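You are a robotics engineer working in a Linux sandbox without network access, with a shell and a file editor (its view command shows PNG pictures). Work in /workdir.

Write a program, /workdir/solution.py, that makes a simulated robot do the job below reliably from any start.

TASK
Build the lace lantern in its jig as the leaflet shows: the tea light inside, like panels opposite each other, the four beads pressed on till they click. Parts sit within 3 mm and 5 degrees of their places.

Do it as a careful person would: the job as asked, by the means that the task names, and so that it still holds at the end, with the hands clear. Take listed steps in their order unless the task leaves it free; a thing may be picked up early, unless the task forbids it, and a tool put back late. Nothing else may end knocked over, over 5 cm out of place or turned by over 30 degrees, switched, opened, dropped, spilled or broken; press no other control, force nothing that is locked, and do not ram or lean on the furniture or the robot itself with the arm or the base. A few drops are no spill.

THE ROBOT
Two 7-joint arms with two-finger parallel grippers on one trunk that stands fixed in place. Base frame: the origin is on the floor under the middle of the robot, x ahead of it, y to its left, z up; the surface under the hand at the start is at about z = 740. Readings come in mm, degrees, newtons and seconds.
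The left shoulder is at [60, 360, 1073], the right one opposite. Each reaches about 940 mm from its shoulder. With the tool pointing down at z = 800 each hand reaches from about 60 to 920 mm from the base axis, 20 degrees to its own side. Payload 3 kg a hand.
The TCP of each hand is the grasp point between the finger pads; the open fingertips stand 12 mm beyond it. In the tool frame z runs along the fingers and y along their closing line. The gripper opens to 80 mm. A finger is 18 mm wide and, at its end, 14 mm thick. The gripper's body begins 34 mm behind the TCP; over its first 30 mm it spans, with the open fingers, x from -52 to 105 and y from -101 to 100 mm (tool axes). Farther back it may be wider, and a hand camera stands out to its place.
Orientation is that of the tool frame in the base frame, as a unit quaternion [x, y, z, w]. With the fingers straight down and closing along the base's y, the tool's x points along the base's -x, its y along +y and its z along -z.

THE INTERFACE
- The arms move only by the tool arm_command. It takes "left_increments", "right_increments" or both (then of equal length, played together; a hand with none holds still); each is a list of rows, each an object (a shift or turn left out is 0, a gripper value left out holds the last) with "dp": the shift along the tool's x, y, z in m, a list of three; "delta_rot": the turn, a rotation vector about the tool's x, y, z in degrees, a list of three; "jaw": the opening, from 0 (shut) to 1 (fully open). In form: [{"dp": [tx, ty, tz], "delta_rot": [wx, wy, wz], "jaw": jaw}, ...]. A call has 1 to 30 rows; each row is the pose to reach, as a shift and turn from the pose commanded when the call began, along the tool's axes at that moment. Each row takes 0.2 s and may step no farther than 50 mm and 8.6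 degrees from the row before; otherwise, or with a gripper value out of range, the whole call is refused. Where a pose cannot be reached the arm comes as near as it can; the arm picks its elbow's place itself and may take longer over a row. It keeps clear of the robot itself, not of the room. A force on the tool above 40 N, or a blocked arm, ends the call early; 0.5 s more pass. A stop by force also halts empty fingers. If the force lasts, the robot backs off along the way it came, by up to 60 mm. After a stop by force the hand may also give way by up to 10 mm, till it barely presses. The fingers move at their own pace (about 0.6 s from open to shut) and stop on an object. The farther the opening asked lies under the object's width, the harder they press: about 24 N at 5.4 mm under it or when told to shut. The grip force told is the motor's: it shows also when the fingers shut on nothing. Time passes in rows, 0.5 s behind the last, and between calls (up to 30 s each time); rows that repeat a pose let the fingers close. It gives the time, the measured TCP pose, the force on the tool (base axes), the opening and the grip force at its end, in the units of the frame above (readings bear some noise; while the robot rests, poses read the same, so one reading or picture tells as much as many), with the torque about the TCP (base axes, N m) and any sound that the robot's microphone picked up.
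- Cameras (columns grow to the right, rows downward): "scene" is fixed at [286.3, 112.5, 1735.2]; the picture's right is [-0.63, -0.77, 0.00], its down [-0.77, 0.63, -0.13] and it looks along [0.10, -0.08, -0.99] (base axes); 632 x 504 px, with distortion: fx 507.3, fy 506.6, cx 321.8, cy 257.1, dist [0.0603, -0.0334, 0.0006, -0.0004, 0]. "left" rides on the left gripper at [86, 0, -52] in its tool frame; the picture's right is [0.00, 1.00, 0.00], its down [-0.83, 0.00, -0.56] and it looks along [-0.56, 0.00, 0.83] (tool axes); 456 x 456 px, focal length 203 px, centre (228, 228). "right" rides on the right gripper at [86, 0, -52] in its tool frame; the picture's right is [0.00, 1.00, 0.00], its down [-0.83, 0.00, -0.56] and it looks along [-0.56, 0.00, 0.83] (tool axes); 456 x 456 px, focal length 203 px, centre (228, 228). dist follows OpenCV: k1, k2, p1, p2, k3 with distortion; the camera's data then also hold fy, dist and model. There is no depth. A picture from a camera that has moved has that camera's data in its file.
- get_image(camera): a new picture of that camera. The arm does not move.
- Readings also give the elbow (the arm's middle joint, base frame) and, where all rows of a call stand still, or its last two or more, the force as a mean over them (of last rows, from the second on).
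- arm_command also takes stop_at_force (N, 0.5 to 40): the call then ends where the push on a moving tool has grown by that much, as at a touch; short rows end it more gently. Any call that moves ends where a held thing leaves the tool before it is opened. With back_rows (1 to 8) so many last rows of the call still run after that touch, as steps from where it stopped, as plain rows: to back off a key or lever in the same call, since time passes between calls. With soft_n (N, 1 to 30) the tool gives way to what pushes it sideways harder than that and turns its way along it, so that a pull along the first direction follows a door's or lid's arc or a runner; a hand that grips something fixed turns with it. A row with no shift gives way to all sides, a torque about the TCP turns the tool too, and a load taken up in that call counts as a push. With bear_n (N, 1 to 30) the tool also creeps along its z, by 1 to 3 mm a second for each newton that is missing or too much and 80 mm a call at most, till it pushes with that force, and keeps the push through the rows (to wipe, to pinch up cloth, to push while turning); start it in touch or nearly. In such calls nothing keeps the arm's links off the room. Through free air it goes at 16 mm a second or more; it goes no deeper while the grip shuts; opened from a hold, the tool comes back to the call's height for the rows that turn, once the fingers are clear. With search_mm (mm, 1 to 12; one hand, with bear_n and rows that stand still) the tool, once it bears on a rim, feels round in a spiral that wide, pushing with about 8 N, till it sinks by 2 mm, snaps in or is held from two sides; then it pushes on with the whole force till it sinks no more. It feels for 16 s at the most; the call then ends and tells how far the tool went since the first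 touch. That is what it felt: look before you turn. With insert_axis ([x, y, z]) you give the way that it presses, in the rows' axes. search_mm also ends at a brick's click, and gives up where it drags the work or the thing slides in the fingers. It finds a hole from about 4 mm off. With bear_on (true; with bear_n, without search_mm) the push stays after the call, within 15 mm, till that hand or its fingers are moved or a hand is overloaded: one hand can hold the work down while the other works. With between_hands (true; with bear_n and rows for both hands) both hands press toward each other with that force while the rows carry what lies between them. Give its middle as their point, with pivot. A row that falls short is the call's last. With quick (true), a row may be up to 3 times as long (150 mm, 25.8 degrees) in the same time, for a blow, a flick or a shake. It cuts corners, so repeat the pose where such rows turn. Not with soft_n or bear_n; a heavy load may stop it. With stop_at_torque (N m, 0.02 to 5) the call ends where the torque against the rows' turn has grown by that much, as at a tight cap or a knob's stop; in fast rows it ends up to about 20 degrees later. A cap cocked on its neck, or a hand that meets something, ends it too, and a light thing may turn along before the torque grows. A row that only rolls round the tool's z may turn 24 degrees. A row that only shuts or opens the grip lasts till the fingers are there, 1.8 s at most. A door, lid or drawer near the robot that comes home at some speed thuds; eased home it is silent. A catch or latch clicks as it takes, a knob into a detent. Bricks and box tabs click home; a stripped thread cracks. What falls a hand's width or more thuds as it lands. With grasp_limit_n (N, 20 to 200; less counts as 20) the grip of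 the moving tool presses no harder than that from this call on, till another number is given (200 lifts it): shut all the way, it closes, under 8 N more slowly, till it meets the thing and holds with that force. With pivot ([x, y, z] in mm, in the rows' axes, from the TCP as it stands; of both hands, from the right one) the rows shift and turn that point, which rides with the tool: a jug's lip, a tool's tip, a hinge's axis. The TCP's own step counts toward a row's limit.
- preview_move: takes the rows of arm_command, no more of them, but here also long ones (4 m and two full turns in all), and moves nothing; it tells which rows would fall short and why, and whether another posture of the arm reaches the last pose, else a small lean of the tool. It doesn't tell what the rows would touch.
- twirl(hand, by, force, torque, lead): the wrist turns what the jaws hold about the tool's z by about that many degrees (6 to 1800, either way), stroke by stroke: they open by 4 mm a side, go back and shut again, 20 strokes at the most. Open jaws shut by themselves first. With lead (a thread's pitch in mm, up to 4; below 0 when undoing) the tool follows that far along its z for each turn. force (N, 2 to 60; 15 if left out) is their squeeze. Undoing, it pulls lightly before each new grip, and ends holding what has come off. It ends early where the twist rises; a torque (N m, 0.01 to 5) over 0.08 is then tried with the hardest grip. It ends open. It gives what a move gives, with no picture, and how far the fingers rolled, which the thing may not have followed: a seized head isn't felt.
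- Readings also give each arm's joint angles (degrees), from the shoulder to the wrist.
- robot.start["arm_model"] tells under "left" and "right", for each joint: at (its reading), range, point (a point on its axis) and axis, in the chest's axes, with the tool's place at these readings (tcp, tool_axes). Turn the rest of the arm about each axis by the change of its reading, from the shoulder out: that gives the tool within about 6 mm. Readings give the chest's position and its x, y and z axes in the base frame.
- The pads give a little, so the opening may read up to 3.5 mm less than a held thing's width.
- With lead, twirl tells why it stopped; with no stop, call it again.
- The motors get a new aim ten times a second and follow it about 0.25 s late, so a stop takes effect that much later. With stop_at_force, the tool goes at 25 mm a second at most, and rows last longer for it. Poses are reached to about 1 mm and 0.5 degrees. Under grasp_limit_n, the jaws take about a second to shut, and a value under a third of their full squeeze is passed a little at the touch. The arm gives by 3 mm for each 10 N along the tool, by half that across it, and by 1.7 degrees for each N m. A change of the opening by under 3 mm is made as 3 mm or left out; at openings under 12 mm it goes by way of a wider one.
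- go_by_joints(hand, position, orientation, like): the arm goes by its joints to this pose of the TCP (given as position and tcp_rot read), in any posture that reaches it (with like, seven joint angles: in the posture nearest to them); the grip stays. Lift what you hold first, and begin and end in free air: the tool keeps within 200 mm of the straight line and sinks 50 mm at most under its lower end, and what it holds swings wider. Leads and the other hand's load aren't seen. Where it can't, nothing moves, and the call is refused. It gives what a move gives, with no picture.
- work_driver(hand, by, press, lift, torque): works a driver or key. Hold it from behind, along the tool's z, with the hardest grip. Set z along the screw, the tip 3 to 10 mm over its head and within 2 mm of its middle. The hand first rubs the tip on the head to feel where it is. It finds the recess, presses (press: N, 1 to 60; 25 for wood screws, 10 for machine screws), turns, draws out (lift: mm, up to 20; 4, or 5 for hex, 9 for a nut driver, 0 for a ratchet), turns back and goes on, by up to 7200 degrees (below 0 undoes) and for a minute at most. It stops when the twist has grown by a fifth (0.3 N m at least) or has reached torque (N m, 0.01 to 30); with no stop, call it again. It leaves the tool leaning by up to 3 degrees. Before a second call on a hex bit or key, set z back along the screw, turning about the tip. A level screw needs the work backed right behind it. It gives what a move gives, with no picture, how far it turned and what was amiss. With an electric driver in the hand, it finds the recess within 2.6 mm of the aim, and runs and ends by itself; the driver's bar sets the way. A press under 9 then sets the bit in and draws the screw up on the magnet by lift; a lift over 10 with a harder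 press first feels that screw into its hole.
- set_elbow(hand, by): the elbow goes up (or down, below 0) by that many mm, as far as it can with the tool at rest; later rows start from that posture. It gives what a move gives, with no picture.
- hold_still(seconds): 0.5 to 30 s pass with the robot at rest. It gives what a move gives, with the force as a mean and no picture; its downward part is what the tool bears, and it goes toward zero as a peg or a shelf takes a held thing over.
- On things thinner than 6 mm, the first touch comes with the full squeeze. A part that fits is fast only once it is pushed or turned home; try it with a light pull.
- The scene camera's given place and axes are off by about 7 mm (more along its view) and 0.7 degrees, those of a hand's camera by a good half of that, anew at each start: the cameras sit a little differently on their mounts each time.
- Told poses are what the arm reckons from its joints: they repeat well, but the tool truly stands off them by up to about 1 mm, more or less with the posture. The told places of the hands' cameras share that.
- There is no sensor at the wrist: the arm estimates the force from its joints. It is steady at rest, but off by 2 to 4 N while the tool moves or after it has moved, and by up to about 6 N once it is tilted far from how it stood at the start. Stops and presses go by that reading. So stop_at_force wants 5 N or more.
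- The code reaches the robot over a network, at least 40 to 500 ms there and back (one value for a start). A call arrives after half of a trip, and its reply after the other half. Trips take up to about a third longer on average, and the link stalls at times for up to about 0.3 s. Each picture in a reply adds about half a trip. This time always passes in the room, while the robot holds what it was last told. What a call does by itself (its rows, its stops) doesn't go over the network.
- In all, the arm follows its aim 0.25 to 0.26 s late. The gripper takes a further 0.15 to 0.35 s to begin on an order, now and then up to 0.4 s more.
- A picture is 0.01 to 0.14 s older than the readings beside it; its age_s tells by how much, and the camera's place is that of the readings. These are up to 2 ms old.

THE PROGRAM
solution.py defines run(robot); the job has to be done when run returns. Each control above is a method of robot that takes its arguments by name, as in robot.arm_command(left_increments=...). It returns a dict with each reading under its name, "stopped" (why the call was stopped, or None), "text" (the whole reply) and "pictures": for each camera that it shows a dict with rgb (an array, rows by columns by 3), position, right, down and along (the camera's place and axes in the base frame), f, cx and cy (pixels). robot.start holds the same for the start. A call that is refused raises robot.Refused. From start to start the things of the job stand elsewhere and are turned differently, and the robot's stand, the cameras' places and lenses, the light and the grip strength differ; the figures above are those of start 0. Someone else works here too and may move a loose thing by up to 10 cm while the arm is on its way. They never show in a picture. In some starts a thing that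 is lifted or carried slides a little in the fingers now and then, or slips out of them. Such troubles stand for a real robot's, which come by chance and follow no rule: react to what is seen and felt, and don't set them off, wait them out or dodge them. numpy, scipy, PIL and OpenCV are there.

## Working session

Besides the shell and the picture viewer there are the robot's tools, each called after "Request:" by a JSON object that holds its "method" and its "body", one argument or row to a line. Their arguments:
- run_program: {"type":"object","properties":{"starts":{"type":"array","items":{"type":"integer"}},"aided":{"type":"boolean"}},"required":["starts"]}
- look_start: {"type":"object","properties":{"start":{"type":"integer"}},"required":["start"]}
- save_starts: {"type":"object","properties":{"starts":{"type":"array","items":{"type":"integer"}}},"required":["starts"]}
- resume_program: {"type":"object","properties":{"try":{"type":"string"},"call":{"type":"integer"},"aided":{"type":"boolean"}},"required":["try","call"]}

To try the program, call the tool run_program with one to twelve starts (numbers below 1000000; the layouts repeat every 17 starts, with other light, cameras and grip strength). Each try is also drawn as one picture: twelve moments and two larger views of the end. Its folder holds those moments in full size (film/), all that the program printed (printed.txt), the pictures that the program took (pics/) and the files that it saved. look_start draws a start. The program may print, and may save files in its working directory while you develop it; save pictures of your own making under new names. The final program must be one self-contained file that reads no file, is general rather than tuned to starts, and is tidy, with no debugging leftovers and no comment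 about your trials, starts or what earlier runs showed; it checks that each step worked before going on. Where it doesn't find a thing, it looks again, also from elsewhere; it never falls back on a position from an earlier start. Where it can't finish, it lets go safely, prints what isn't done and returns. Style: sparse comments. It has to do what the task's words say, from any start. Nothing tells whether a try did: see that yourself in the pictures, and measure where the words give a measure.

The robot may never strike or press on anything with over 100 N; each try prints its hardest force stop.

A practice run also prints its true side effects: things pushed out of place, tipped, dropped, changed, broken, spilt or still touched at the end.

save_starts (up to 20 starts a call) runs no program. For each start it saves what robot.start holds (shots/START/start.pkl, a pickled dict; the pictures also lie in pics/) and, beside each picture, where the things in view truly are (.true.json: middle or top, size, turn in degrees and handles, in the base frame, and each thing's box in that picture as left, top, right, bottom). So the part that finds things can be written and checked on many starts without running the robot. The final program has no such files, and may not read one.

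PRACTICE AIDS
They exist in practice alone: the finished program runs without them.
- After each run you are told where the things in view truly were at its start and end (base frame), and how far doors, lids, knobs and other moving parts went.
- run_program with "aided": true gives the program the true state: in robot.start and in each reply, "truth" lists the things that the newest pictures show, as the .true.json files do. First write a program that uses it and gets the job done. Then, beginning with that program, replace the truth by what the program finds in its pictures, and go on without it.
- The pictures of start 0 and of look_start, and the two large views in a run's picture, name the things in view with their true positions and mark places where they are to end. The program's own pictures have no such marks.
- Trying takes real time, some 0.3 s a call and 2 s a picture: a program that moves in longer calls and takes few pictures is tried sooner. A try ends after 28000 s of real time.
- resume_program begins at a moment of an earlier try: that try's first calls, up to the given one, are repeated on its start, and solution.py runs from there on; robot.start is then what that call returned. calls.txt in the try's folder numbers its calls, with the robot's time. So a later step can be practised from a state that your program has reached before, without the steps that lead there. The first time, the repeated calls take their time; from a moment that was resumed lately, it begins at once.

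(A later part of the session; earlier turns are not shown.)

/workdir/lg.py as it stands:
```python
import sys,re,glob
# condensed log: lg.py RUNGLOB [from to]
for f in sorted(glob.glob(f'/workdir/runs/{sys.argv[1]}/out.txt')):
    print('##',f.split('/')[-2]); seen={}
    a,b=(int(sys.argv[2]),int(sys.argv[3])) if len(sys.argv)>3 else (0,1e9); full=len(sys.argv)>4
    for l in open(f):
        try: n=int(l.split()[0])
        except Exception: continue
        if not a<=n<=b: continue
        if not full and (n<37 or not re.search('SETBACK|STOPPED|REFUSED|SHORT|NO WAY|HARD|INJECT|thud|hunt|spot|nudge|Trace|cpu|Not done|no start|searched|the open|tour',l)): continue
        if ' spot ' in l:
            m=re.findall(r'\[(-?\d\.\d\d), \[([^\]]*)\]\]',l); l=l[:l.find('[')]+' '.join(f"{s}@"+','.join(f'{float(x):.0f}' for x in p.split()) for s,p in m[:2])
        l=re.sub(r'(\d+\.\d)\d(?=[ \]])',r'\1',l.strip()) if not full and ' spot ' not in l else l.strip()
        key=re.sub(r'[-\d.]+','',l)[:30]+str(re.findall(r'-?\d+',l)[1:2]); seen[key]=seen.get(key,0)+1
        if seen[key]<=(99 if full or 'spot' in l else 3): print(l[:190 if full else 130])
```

```bash
cd /workdir; wc -l src/*.py; ls
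```

```text
   266 src/a_geo.py
   281 src/b_see.py
   202 src/c_find.py
   287 src/d_arm.py
   388 src/e_kit.py
   500 src/f_job.py
  1924 total
base_cases.pkl
build.py
built.py
cal0.py
cal11.pkl
calls.py
dev.py
e1.py
e2.py
e3.py
ed.py
lg.py
lib0.py
mock.py
mont.py
o1.txt
o2.txt
old_collect.py
p.out
pics
runs
shim.py
shots
solution.py
src
src_v1
src_v2
src_v3
src_v4
src_v5
src_v6
src_v7
start0
t1.py
t10.py
t11.py
t12.py
t13.py
t14.py
t15.py
t16.py
t17.py
t2.py
t20.py
t21.py
t3.py
t30.py
t4.py
t40.py
t41.py
t42.py
t43.py
t44.py
t45.py
t46.py
t47.py
t48.py
t49.pkl
t49.py
t5.py
t50.py
t51.py
t52.py
t53.py
t54.py
t55.py
t56.py
t57.py
t6.py
t7.py
t8.py
t9.py
t_cal.py
t_col.py
t_shape.py
v
vl.py
x1.py
x_drop.py
x_exp.py
x_restore.py
x_short.py
```

```bash
cd /workdir; python3 lg.py '033_start107' | grep -v 'NO WAY' | cut -c1-220 | head -150
```

```text
## 033_start107
48 spot bead 0.54@99,146,-18,-0,-0,0 0.54@99,146,-18,-0,-0,0
84 into the open bead [-10.7 -84.7 -8.2] None
114 into the open bead [-10.7 -84.7 -8.2] None
146 into the open bead [-10.7 -84.7 -8.2] None
167 searched -0.6 [ 2.4 0.9 -0.6 0.3 0.2 -0.8]
243 no start 101.60
248 SHORT right [ 22. 6. 12. 130. 0. 44. -57.]
248 SETBACK pink panel the arm fell short
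267 spot pink panel 0.56@125,-29,-18,90,4,-11 0.19@88,-81,-18,0,0,86
302 into the open pink panel [121.3 -76.7 -18.0] None
302 SETBACK pink panel the hand cannot get at it
312 spot pink panel 0.69@118,-124,-18,-15,-124,-125 0.66@126,-29,-19,5,-120,121
312 into the open pink panel [121.6 -76. -18.0] None
312 SETBACK pink panel the hand cannot get at it
323 spot pink panel 0.69@125,-29,-19,90,4,-11 0.66@125,-29,-19,5,-120,121
323 into the open pink panel [121.5 -76.3 -18.1] None
323 SETBACK pink panel the hand cannot get at it
334 spot pink panel 0.69@126,-29,-19,90,3,-11 0.67@126,-29,-19,89,3,-11
345 spot pink panel 0.69@126,-29,-19,89,3,-11 0.66@118,-124,-18,-90,11,3
346 Not done: pink panel, teal panel, teal panel, frame, bead, bead, bead, bead, roof
346 cpu 96.8 283.48
```

```bash
cd /workdir; cat src/a_geo.py src/b_see.py
```

```text
"""Builds the lace lantern in its jig, in the order of the leaflet.

The hand cameras are calibrated on the lantern's base. Every part is found by matching a model of its
edges to the pictures, is measured again in the fingers, and is checked in its place.
Lengths are in mm and angles in degrees. Poses are 4x4 matrices in the kit frame, whose origin is the
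middle of the base's top face.
"""
import collections
import contextlib
import functools
import itertools

import cv2
import numpy as np
from numpy.linalg import inv, norm
from scipy.spatial import KDTree
from scipy.spatial.transform import Rotation

cv2.setNumThreads(1)

SURFACE_HEIGHT = 740.0
MAT_Z, TABLE_Z = -18.0, -26.0
SOCKET, POST_TOP, PIN_TOP, FRAME_TOP = 42.0, 98.0, 115.0, 106.0
UP = np.array([0.0, 0.0, 1.0])
NOTHING = np.zeros((0, 4, 4))


# Geometry

def twist(vector):
    """Poses from rows of a shift and a rotation vector."""
    vector = np.array(vector, float)
    flat = vector.reshape(-1, 6)
    poses = np.tile(np.eye(4), (len(flat), 1, 1))
    poses[:, :3, :3] = Rotation.from_rotvec(flat[:, 3:], degrees=True).as_matrix()
    poses[:, :3, 3] = flat[:, :3]
    return poses.reshape(vector.shape[:-1] + (4, 4))


def untwist(pose):
    return np.r_[pose[:3, 3], Rotation.from_matrix(pose[:3, :3]).as_rotvec(degrees=True)]


def at(x=0.0, y=0.0, z=0.0, yaw=0.0, pitch=0.0, roll=0.0):
    pose = np.eye(4)
    pose[:3, :3] = Rotation.from_euler('ZYX', [yaw, pitch, roll], degrees=True).as_matrix()
    pose[:3, 3] = x, y, z
    return pose


def tool_pose(position, yaw=0.0, lean=0.0):
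    """Fingers down; at yaw 0 the camera is on the robot's side, and a lean swings the fingers away from it."""
    return at(*position, yaw, 180.0 - lean)


def apart(one, other):
    return norm(untwist(inv(one) @ other))


def raised(pose, heights):
    return twist(np.outer(heights, [0, 0, 1, 0, 0, 0])) @ pose


def placed(pose, points):
    shift = pose[:3, 3] if pose.ndim == 2 else pose[:, None, :3, 3]
    return np.asarray(points, float) @ np.swapaxes(pose[..., :3, :3], -1, -2) + shift


def unit(vectors):
    return vectors / np.maximum(norm(vectors, axis=-1, keepdims=True), 1e-9)


def grid(*axes):
    return np.stack(np.meshgrid(*axes, indexing='ij'), -1).reshape(-1, len(axes)).astype(float)


def box(x0, x1, y0, y1, z0, z1):
    """A box as the affine map of the cube from -1 to 1."""
    return at((x0 + x1) / 2, (y0 + y1) / 2, (z0 + z1) / 2) @ np.diag([(x1 - x0) / 2, (y1 - y0) / 2, (z1 - z0) / 2, 1])


def column(half, z0, z1):
    return box(-half, half, -half, half, z0, z1)


def grown(boxes, margin):
    boxes = np.array(boxes)
    boxes[..., :3, :3] *= 1 + margin / norm(boxes[..., :3, :3], axis=-2, keepdims=True)
    return boxes


def unpacked(boxes):
    """Middles, unit axes, half sizes and half extents along the frame's axes, with the boxes along the last axis."""
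    boxes = np.ascontiguousarray(boxes.reshape(-1, 4, 4)[:, :3].transpose(1, 2, 0), np.float32)
    halves = norm(boxes[:, :3], axis=0)
    return boxes[:, 3], boxes[:, :3] / halves, halves, np.abs(boxes[:, :3]).sum(1)


def separation(offsets, axes_a, halves_a, axes_b, halves_b):
    """For pairs of boxes, the widest gap along any of their separating axes."""
    turn = (axes_a[:, :, None] * axes_b[:, None]).sum(0)
    shift, size = (axes_a * offsets[:, None]).sum(0), np.abs(turn)
    faces_a = np.abs(shift) - halves_a - (size * halves_b).sum(1)
    faces_b = np.abs((turn * shift[:, None]).sum(0)) - halves_b - (size * halves_a[:, None]).sum(0)
    i, j = [1, 2, 0], [2, 0, 1]
    edges = (np.abs(shift[j, None] * turn[i] - shift[i, None] * turn[j]) - halves_a[i, None] * size[j]
             - halves_a[j, None] * size[i] - halves_b[i] * size[:, j] - halves_b[j] * size[:, i])
    edges = np.where(size < 0.9999, edges / np.sqrt(np.maximum(1 - turn ** 2, 1e-4)), -np.inf)
    return np.maximum(np.maximum(faces_a, faces_b).max(0), edges.max((0, 1)))


def clearance(bodies, obstacles, limit=20.0):
    """For each body, a set of boxes, the least gap to the obstacles; below 0 where they overlap."""
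    if len(bodies) > 300:
        return np.concatenate([clearance(bodies[k:k + 300], obstacles, limit) for k in range(0, len(bodies), 300)])
    result = np.full(len(bodies), limit, np.float32)
    middles, axes, halves, extents = unpacked(bodies)
    centres, other_axes, other_halves, other_extents = unpacked(obstacles)
    near = np.ones((len(obstacles), middles.shape[1]), bool)
    for k in range(3):
        near &= middles[k] - extents[k] < (centres[k] + other_extents[k] + limit)[:, None]
        near &= middles[k] + extents[k] > (centres[k] - other_extents[k] - limit)[:, None]
    b, a = np.nonzero(near)
    gaps = separation(centres.take(b, -1) - middles.take(a, -1), axes.take(a, -1), halves.take(a, -1),
                      other_axes.take(b, -1), other_halves.take(b, -1))
    np.minimum.at(result, a // bodies.shape[1], gaps)
    return result.astype(float)


def first_hit(eye, rays, boxes):
    """How many ray lengths from the eye each ray enters a box."""
    nearest, rays = np.full(len(rays), np.inf, np.float32), np.ascontiguousarray(rays.T, np.float32)
    middles = np.float32(boxes[:, :3, 3] - eye)
    tangents = (middles ** 2).sum(1) - (boxes[:, :3, :3] ** 2).sum((1, 2))
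    near = middles @ (rays / norm(rays, axis=0)) > np.where(tangents > 0, np.abs(tangents) ** 0.5, -np.inf)[:, None]
    for back, some in zip(np.float32(inv(boxes[near.any(1)])), map(np.flatnonzero, near[near.any(1)])):
        start, way = np.float32(placed(back, eye))[:, None], back[:3, :3] @ rays.take(some, 1) + 1e-12
        low, high = (-1 - start) / way, (1 - start) / way
        enter, leave = np.minimum(low, high).max(0), np.maximum(low, high).min(0)
        hit = (enter > 0) & (enter < np.minimum(leave, nearest[some]))
        nearest[some[hit]] = enter[hit]
    return nearest


# Models of the parts

def rectangle(half_x, half_y=None, x=0.0, y=0.0):
    return np.array([[1, -1], [1, 1], [-1, 1], [-1, -1]]) * [half_x, half_y or half_x] + [x, y]


def circle(radius=1.0, sides=20, x=0.0, y=0.0):
    angles = np.arange(sides) * 2 * np.pi / sides
    return radius / np.cos(0.8 * np.pi / sides) * np.c_[np.cos(angles), np.sin(angles)] + [x, y]


def loft(outline, *rings, spacing=6.0):
    """Samples of the outer edges of an outline scaled at each (height, scale); a clockwise one is a hole.

    A sample holds its point, its stretch of the edge and the normals of the two faces.
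    """
    corners = np.array([np.c_[outline * scale, np.full(len(outline), z)] for z, scale in rings])
    onward = np.roll(corners, -1, 1)
    walls = unit(np.cross(onward[:-1] - corners[:-1], corners[1:] - corners[:-1]))
    caps = np.broadcast_to(UP, walls[:1].shape)
    faces = np.concatenate([-caps, walls, caps])
    edges = np.concatenate([np.stack([corners, onward, faces[1:], faces[:-1]], 2),
                            np.stack([corners[:-1], corners[1:], np.roll(walls, 1, 1), walls], 2)])
    samples = []
    for start, end, left, right in edges.reshape(-1, 4, 3):
        if np.cross(left, right) @ (end - start) > 1e-6:
            count = int(np.ceil(norm(end - start) / spacing))
            step = (end - start) / count
            samples += [[start + (k + 0.5) * step, step, left, right] for k in range(count)]
    return samples


def prism(outline, z0, z1, spacing=6.0):
    return loft(outline, (z0, 1), (z1, 1), spacing=spacing)


CORNERS = SOCKET * np.array([[1, -1], [-1, -1], [1, 1], [-1, 1]])


class Shape:
    """Edges by colour for the cameras, boxes for the planner, and the part's turns about its own axis."""

    def __init__(self, edges, boxes, core, turns, step, solid=None):
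        self.colours, self.boxes, self.core, self.step = tuple(edges), np.array(boxes), np.array(core, float), step
        self.solid = grown(boxes if solid is None else solid, -0.3)
        self.tints = np.repeat(range(len(edges)), [len(group) for group in edges.values()])
        self.points, self.stretch, self.left, self.right = np.array(sum(edges.values(), []), np.float32).transpose(1, 0, 2)
        self.sharp = (self.left * self.right).sum(1) < 0.75
        self.lots = np.random.default_rng(0).random(len(self.points))
        self.middle = (self.points.min(0) + self.points.max(0)) / 2
        self.radius = norm(self.points - self.middle, axis=1).max()
        self.turns = np.array([at(yaw=360 * k / turns) for k in range(turns)])
        self.round = turns > 4
        counts = 2 + np.int32(2 * norm(self.boxes[:, :3, :3], axis=1) / max(7, self.radius / 5))
        self.filling = np.concatenate([placed(piece, grid(*(np.linspace(-1, 1, n) for n in count)))
                                       for piece, count in zip(self.boxes, counts)])


def base_shape():
    sockets = [edge for x, y in CORNERS for edge in prism(rectangle(5.3, 5.3, x, y)[::-1], -3, 0, 4)]
    edges = prism(rectangle(60), -3, 0) + sockets + prism(circle(20)[::-1], -3, 0)
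    edges = [edge for edge in edges if edge[0][2] == 0 and np.abs(edge[0][:2]).min() < 55]
    return Shape({'pale': edges}, [column(60, MAT_Z, 0)], grid([-30, 0, 30], [-30, 0, 30], [0]), 4, 10)


def post_shape():
    side = np.array([[8, -8], [8, -1.7], [4, -1.7], [4, 1.7], [8, 1.7]])
    grooved = np.vstack([side @ at(yaw=90 * k)[:2, :2].T for k in range(4)])
    edges = prism(rectangle(5), -12, -1) + prism(grooved, 0, POST_TOP, 8)
    edges = [edge for edge in edges if edge[0][2] != -1]
    edges += loft(circle(3, 12), (POST_TOP + 2, 1), (PIN_TOP - 1.5, 1), (PIN_TOP, 0.6), spacing=4)
    boxes = [column(5, -12, 0), column(8, 0, POST_TOP), column(3, POST_TOP, PIN_TOP)]
    return Shape({'brown': edges}, boxes, grid([0], [0], [49, 5, 27, 71, 93]), 4, 4, boxes[:2])


def panel_shape(colour):
    return Shape({colour: prism(rectangle(37.4, 0.95), 0, 95.7)}, [box(-37.5, 37.5, -0.9, 0.9, 0, 96)],
                 grid([-31, 31], [0], [50, 25, 72]), 2, 4)


def frame_shape():
    edges = [edge for edge in prism(rectangle(54), 0, 8, 8) if np.abs(edge[0][:2]).min() < 50]
    edges += prism(rectangle(27)[::-1], 0, 8, 8)
    edges += [edge for x, y in CORNERS for edge in prism(circle(3.7, 8, x, y)[::-1], 0, 8)]
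    return Shape({'pale': edges}, [at(yaw=90 * k) @ box(27, 54, -54, 54, 0, 8) for k in range(4)],
                 [placed(at(yaw=90 * k), [40, y, 8]) for k in range(4) for y in (-20, 20)], 4, 8)


def light_shape():
    edges = {'pale': prism(circle(19, 24), 0, 18.3), 'amber': loft(circle(1, 12), (19, 2.7), (24.5, 4.7), (38, 0.8), spacing=3)}
    boxes = [at(yaw=45 * k) @ box(-18, 18, -7.5, 7.5, 0, 18) for k in range(4)] + [column(4.5, 18, 38)]
    return Shape(edges, boxes, grid([-10, 10], [-10, 10], [12]), 24, 5, grown(boxes, -1))


def bead_shape():
    dome = [(12.2 + 7.4 * np.sin(a), 8 * np.cos(a)) for a in np.radians([0, 27, 54, 80])]
    return Shape({'pale': loft(circle(1, 14), (0, 8), *dome)}, [column(8, 0, 19)], [[0, 0, 10]], 24, 3, [column(5, 0, 15)])


def roof_shape():
    edges = {'pink': loft(rectangle(1), (0, 26), (6, 26), (6, 31), (8, 31), (28, 12)),
             'brown': loft(circle(1, 12), (34, 8), (44.7, 8), (46.2, 6.5))}
    boxes = [column(26, 0, 6), column(31, 6, 15), column(24, 15, 22), column(17, 22, 28), column(8, 28, 46)]
    return Shape(edges, boxes, grid([-15, 15], [-15, 15], [14]), 4, 6,
                 [column(26, 0, 6), column(31, 6, 8), column(21, 8, 18), column(12, 18, 28), column(5, 28, 46)])


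BASE = base_shape()
SHAPES = {'base': BASE, 'tea light': light_shape(), 'post': post_shape(), 'pink panel': panel_shape('pink'),
          'teal panel': panel_shape('teal'), 'frame': frame_shape(), 'bead': bead_shape(), 'roof': roof_shape()}


@functools.lru_cache
def hand_boxes(opening, tip=12.0):
    """The gripper, its camera and the wrist in the tool frame."""
    half = opening / 2
    fingers = [at(yaw=turn) @ piece for piece in (box(-9, 9, half, half + 14, -6, tip),
                                                   box(-10, 10, half + 3, half + 20, -18, -6),
                                                   box(-11, 11, half + 9, half + 28, -34, -18)) for turn in (0, 180)]
    return np.array(fingers + [box(-31, 31, -101, 101, -105, -34), box(-53, -30, -24, 24, -80, -41),
                               box(68, 112, -24, 24, -84, -42), box(30, 90, -15, 15, -110, -70),
                               column(50, -170, -105), column(80, -290, -170)])


# Pictures

# Per colour: mean and spread of log(red / green) and log(blue / green), against the base's birch.
COLOURS = {'pale': ((0.01, -0.03), (0.07, 0.1)), 'brown': ((0.38, -0.46), (0.14, 0.2)),
           'pink': ((0.45, 0.19), (0.17, 0.12)), 'teal': ((-0.42, -0.04), (0.16, 0.09)),
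           'amber': ((0.3, -0.8), (0.15, 0.35)), 'blue': ((-0.16, 0.14), (0.08, 0.08))}
BLUR_LEVELS = (0.8, 1.6, 3.2, 6.4)


def sample(image, pixels, how=cv2.INTER_LINEAR):
    """The image's values at pixels whose first axis holds column and row."""
    count = pixels[0].size
    padded = np.zeros((2, count // 256 + 1, 256), np.float32)
    padded.reshape(2, -1)[:, :count] = pixels.reshape(2, -1)
    values = cv2.remap(image, *padded, how, borderMode=cv2.BORDER_REPLICATE)
    return values.reshape(-1, *image.shape[2:])[:count].reshape(pixels.shape[1:] + image.shape[2:])


class Camera:
    """Where a hand's camera is in the kit frame, and the hands that may block its sight."""

    def __init__(self, pose, hands, focal=203.0, centre=(228, 228), size=(456, 456)):
        self.pose, self.hands = pose, hands
        self.focal, self.centre, self.size = float(focal), np.float32(centre)[:, None] - 0.5, np.float32(size)[:, None]

    def local(self, points):
        """Points as three rows of the camera's coordinates."""
        return np.float32(self.pose[:3, :3].T @ (np.reshape(points, (-1, 3)) - self.pose[:3, 3]).T)

    def pixels(self, local):
        return self.centre + local[:2] * (self.focal / np.maximum(local[2], 1.0))

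    def shows(self, local, pixels, margin=5):
        across, down = np.abs(pixels - self.size / 2) < self.size / 2 - margin
        return (local[2] > 20) & across & down

    def occluders(self, boxes):
        return np.concatenate([boxes, self.hands])

    def edges(self, shape, pose, boxes):
        """The edge samples in sight: point, pixel, normal, length in pixels, and how the pixel moves across the edge."""
        to_camera = inv(self.pose) @ pose
        eye = inv(to_camera)[:3, 3]
        rays = shape.points - eye
        left, right = ((rays * normals).sum(1) < 0 for normals in (shape.left, shape.right))
        local = placed(to_camera, shape.points)
        pixels = self.pixels(local.T)
        keep = np.flatnonzero(((left != right) | (left & right & shape.sharp)) & self.shows(local.T, pixels))
        blockers = np.concatenate([shape.solid, inv(pose) @ grown(self.occluders(boxes), 0.5)])
        keep = keep[first_hit(eye, rays[keep], blockers) > 1 - 1 / norm(rays[keep], axis=1)]
        local = local[keep]
        across = np.cross(shape.stretch[keep] @ to_camera[:3, :3].T, local)
        normal, length = unit(across[:, :2]), self.focal * norm(across, axis=1) / (local ** 2).sum(1)
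        gradient = np.c_[normal, -(normal * local[:, :2]).sum(1) / local[:, 2]] * self.focal / local[:, 2:]
        return placed(self.pose, local), pixels[:, keep], normal.T, length, gradient @ self.pose[:3, :3].T


class View(Camera):
    """A picture from a hand's camera."""

    def __init__(self, picture, arm, hands):
        self.arm, self.told_hands = arm, hands
        self.number = picture.get('number')  #dbg
        self.rgb = picture['rgb'].astype(np.float32)
        self.told = at(*picture['position'])
        self.told[:3, :3] = Rotation.from_matrix(np.c_[picture['right'], picture['down'], picture['along']]).as_matrix()
        self.lever = self.told[:3, 3] - arm.told[:3, 3]
        self.maps, self.depth = {}, np.full((2, 2), 1e4, np.float32)
        super().__init__(None, None, picture['f'], (picture['cx'], picture['cy']), self.rgb.shape[1::-1])
        self.locate()
        self.reckoned = self.pose

    def locate(self, own_error=(0,) * 6):
        self.own_error = twist(own_error)  #dbg
        self.pose = inv(self.arm.kit) @ at(*-self.arm.offset) @ self.told @ self.arm.mount @ twist(own_error)
        self.hands = np.concatenate([inv(arm.kit) @ hand for arm, hand in self.told_hands])

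    def block(self, boxes):
        """Notes how far the camera sees past these boxes and the hands."""
        columns, rows = np.meshgrid(*(np.arange(1, length, 3, np.float32) for length in self.size[:, 0]))
        slopes = (np.array([columns.ravel(), rows.ravel()]) - self.centre) / self.focal
        rays = np.float32(self.pose[:3, :3]) @ np.vstack([slopes, np.ones_like(slopes[0])])
        depth = first_hit(self.pose[:3, 3], rays.T, grown(self.occluders(boxes), 1.0))
        self.depth = np.minimum(depth, 1e4).reshape(rows.shape)

    def sees(self, local, pixels):
        return self.shows(local, pixels) & (local[2] < sample(self.depth, (pixels - 1) / 3, cv2.INTER_NEAREST) + 4)

    def logs(self, blur):
        return cv2.GaussianBlur(cv2.log(self.rgb + 8), (0, 0), blur)

    def chroma(self):
        red, green, blue = cv2.split(self.logs(0.8))
        return red - green, blue - green

    def likeness(self, colours, level, pixels):
        """How near the pixels come to each of the colours, up to 1."""
        if colours not in self.maps:
            chroma = self.chroma()
            distances = [sum(((layer - birch - mean) / spread) ** 2 for layer, birch, mean, spread in zip(chroma, self.arm.birch, *COLOURS[colour]))
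                         for colour in colours]
            self.maps[colours] = np.uint8(255 * np.exp(-np.minimum(np.dstack(distances), 9) ** 2 / 8))
        if (colours, level) not in self.maps:
            self.maps[colours, level] = np.atleast_3d(cv2.GaussianBlur(self.maps[colours], (0, 0), BLUR_LEVELS[level] - 0.3))
        return sample(self.maps[colours, level], pixels) / np.float32(255)

    def edginess(self, level, pixels):
        """The direction of edges as cosine and sine of the doubled angle, fading where there is none."""
        if level not in self.maps:
            logs = self.logs(BLUR_LEVELS[level])
            dx, dy = (cv2.Sobel(logs, cv2.CV_32F, k, 1 - k, ksize=1) for k in (1, 0))
            xx, yy, xy = (sum(cv2.split(product)) for product in (dx * dx, dy * dy, dx * dy))
            total = xx + yy + (0.06 / BLUR_LEVELS[level]) ** 2
            self.maps[level] = np.uint8(128.5 + 127 * np.dstack([(xx - yy) / total, 2 * xy / total]))
        return (sample(self.maps[level], pixels) - np.float32(128)) / 127


def colour_score(colour, points, views):
    """How well each set of points has a colour."""
    total, seen = np.zeros((2, len(points)))
    for view in views:
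        local = view.local(points)
        pixels = view.pixels(local)
        visible = view.sees(local, pixels)
        total += (visible * view.likeness((colour,), 1, pixels)[:, 0]).reshape(points.shape[:2]).mean(1)
        seen += visible.reshape(points.shape[:2]).mean(1)
    return total / (seen + 0.3)


def outline_evidence(shape, poses, view, blur, share=1.0):
    """Per pose, in pixels of outline: how much lies on edges that enclose the shape's colour, how much is seen, and all."""
    if len(poses) > 600:
        return np.hstack([outline_evidence(shape, poses[k:k + 600], view, blur, share) for k in range(0, len(poses), 600)])
    evidence, middles = np.zeros((3, len(poses))), view.local(placed(poses, shape.middle[None]))
    framed = view.shows(middles, view.pixels(middles), -view.focal * shape.radius / np.maximum(middles[2], 20))
    if not framed.any():
        return evidence
    some = np.flatnonzero(shape.lots < share)
    to_camera = np.float32(inv(view.pose) @ poses[framed])
    turned, shift = to_camera[:, :3, :3].swapaxes(0, 1).copy(), to_camera[:, :3, 3].T
    eyes = -(turned * shift[..., None]).sum(0)
    left, right = (eyes @ normals[some].T > (normals * shape.points)[some].sum(1) for normals in (shape.left, shape.right))
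    pairs = np.flatnonzero(left != right)
    which, edge = np.divmod(pairs, len(some))
    local, (dx, dy, dz) = ((turned @ vectors[some].T).reshape(3, -1).take(pairs, 1) for vectors in (shape.points, shape.stretch))
    x, y, z = local = local + shift.take(which, 1)
    across = np.array([dy * z - dz * y, dz * x - dx * z])
    length = np.sqrt((across ** 2).sum(0)) + 1e-6
    nx, ny = normal = across / np.where(left.take(pairs), -length, length)
    level = int(np.clip(np.log2(blur * view.focal / norm(middles[:, framed], axis=0).mean() / BLUR_LEVELS[0]) + 0.5, 0, 3))
    pixels, outward = view.pixels(local), normal * (0.7 + BLUR_LEVELS[level])
    cosine, sine = view.edginess(level, pixels).T
    agree = cosine * (nx * nx - ny * ny) + sine * 2 * nx * ny
    tint = np.arange(len(edge)) * len(shape.colours) + shape.tints[some].take(edge)
    inside, outside = (view.likeness(shape.colours, level, pixels + way * outward).take(tint) for way in (-1, 1))
    value = 0.8 * agree * (0.3 + 0.7 * inside) + 0.2 * (inside - outside)
    length *= view.focal / (x * x + y * y + z * z)
    visible = length * view.sees(local, pixels)
    evidence[:, framed] = [np.bincount(which, amount, len(eyes)) for amount in (visible * value, visible, length)]
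    return evidence


def outline_score(shape, poses, views, blur, share=1.0):
    """How well the visible outline of the shape fits the pictures at each pose, up to 1."""
    if not len(poses):
        return np.zeros(0)
    total, seen, whole = sum(outline_evidence(shape, poses, view, blur, share) for view in views)
    return total / (seen + 0.15 * whole / len(views) ** 0.5 + 1e-9)


def distinct_score(shape, poses, views, blur, share=1.0):
    """The outline score, less what a small shape would also get beside it on a long edge."""
    scores = outline_score(shape, poses, views, blur, share)
    if shape.radius > 15:
        return scores
    beside = np.array([[outline_score(shape, at(*(way * shift)) @ poses, views, blur, share) for shift in (-20, 20)]
                       for way in np.eye(3)[:2]])
    return scores - np.maximum(beside.mean(1).max(0), 0)


def support(shape, poses, views, blur):
    """Compares nearby poses: outline that fits counts for a pose, outline that does not counts against it."""
    total, seen, whole = np.stack([outline_evidence(shape, poses, view, blur) for view in views], 1)
    say = np.sqrt(np.median(whole, axis=1, keepdims=True) + 1)
    return ((total - 0.15 * seen) / say).sum(0) / say.sum()


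def edge_matches(view, shape, pose, boxes, reach):
    """Visible edge points, how their pixels move across the edge, how far off the picture's edge is, and a weight."""
    points, pixels, normal, length, gradient = view.edges(shape, pose, boxes)
    steps = np.arange(-reach - 1, reach + 1.01, 0.5)
    line, along = pixels[..., None] + steps * normal[..., None], np.array([normal[1], -normal[0]])[..., None]
    profile = sum(sample(view.rgb, line + k * along, cv2.INTER_CUBIC) for k in (-0.8, 0, 0.8)) / 3
    slope = norm(profile[:, 2:] - profile[:, :-2], axis=-1)
    before, here, after = slope[:, :-2], slope[:, 1:-1], slope[:, 2:]
    peaks = np.where((here >= before) & (here >= after), here, 0)
    best = np.arange(len(points)), np.argmax(np.sqrt(peaks) * np.exp(-(steps[2:-2] / reach) ** 2), 1)
    offset = steps[2:-2][best[1]] + 0.25 * (before - after)[best] / np.minimum((before - 2 * here + after)[best], -1e-6)
    contrast = peaks[best] / (0.1 * profile.mean((1, 2)) + 4)
    weight = contrast ** 2 / (contrast ** 2 + 1) * np.minimum(length / 4, 1.5)
    return points, gradient, offset, weight * 60 / (60 + weight.sum())


def jacobian(frame, points, gradient):
    """How the offsets change as the points shift along and turn about the axes of a frame."""
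    gradient = gradient @ frame[:3, :3]
    return np.c_[gradient, np.radians(np.cross(placed(inv(frame), points), gradient))]


def robust_step(slopes, offset, weight, sofar, spread, reach):
    step, prior = np.zeros(len(spread)), 1 / np.square(spread)
    for scale in (2, 1, 0.5, 0.25, 0.25):
        weighted = 3 * slopes.T * weight / (1 + ((offset - slopes @ step) / (scale * reach)) ** 2)
        step = np.linalg.solve(weighted @ slopes + np.diag(prior), weighted @ offset - prior * sofar)
    return step


def fit(shape, pose, views, boxes, spread, about=None, reaches=(2.5, 2, 1.5)):
    """Moves a pose onto the pictures' edges; spread is how far it may be off, in the frame `about`."""
    about = at(*placed(pose, shape.middle)) if about is None else about
    change = np.zeros(6)
    for reach in reaches:
        frame = about @ twist(change)
        matches = [edge_matches(view, shape, frame @ inv(about) @ pose, boxes, reach) for view in views]
        points, gradient, offset, weight = map(np.concatenate, zip(*matches))
        change += robust_step(jacobian(frame, points, gradient), offset, weight, change, spread, reach)
    return about @ twist(change) @ inv(about) @ pose


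def anchor(view, boxes):
    """Takes out what is left of a picture's pose error, by the base in it."""
    change = np.zeros(6)
    for reach in (2, 1.5):
        points, gradient, offset, weight = edge_matches(view, BASE, np.eye(4), boxes, reach)
        change += robust_step(-jacobian(view.pose, points, gradient), offset, weight, change, [0.5] * 3 + [0.02] * 3, reach)
        view.locate(change)


def calibrate(arm, views):
    """Fits the base's pose, as this arm reckons it, together with the seat of the arm's camera."""
    axes = np.concatenate([np.c_[np.eye(3), view.told[:3, :3]] for view in views])
    arm.offset = np.linalg.lstsq(axes, np.concatenate([view.lever for view in views]), rcond=None)[0][:3]
    for view in views:
        view.locate()
        view.block(NOTHING)
    seen_at = [climb(BASE, np.eye(4), [view], [5, 5, 3, 0, 0, 1], (8, 8, 5, 3, 2)) for view in views]
    kit, change = arm.kit, np.r_[np.zeros(6), untwist(arm.mount)]
    for reach in (4, 3, 2, 1.5, 1.5):
        rows = []
        for view, pose in zip(views, seen_at):
            points, gradient, offset, weight = edge_matches(view, BASE, pose, NOTHING, reach)
            offset += ((points - placed(inv(pose), points)) * gradient).sum(1)
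            slopes = np.c_[jacobian(np.eye(4), points, gradient), -jacobian(view.pose, points, gradient)]
            rows.append((slopes, offset, weight))
        spread = [20, 20, 20, 0.02, 0.02, 5] + [5] * 3 + [0.6] * 3
        change += robust_step(*map(np.concatenate, zip(*rows)), change, spread, reach)
        arm.kit, arm.mount = kit @ twist(change[:6]), twist(change[6:])
        seen_at = [np.eye(4)] * len(views)
        for view in views:
            view.locate()
    samples = [sample(np.dstack(view.chroma()), view.pixels(view.local(BASE.core))) for view in views]
    arm.birch = np.median(samples, (0, 1))
    for view in views:
        view.maps.clear()
        anchor(view, NOTHING)


def climb(shape, pose, views, spread, blurs, about=None):
    """Random search round a pose for the best outline, on ever finer blurs."""
    random, spread = np.random.default_rng(0), np.array(spread, float)
    for blur in blurs:
        frame = at(*placed(pose, shape.middle)) if about is None else about
        draws = random.normal(size=(60, 6)) * (spread > 0)
        draws = np.r_[draws, -draws]
        changes = draws * spread * blur / blurs[0]
        scores = support(shape, frame @ twist(changes) @ inv(frame) @ pose, views, blur)
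        best = np.argsort(scores - 0.002 * (draws ** 2).sum(1))[-6:]
        pose = frame @ twist(changes[best].mean(0)) @ inv(frame) @ pose
    return pose
```

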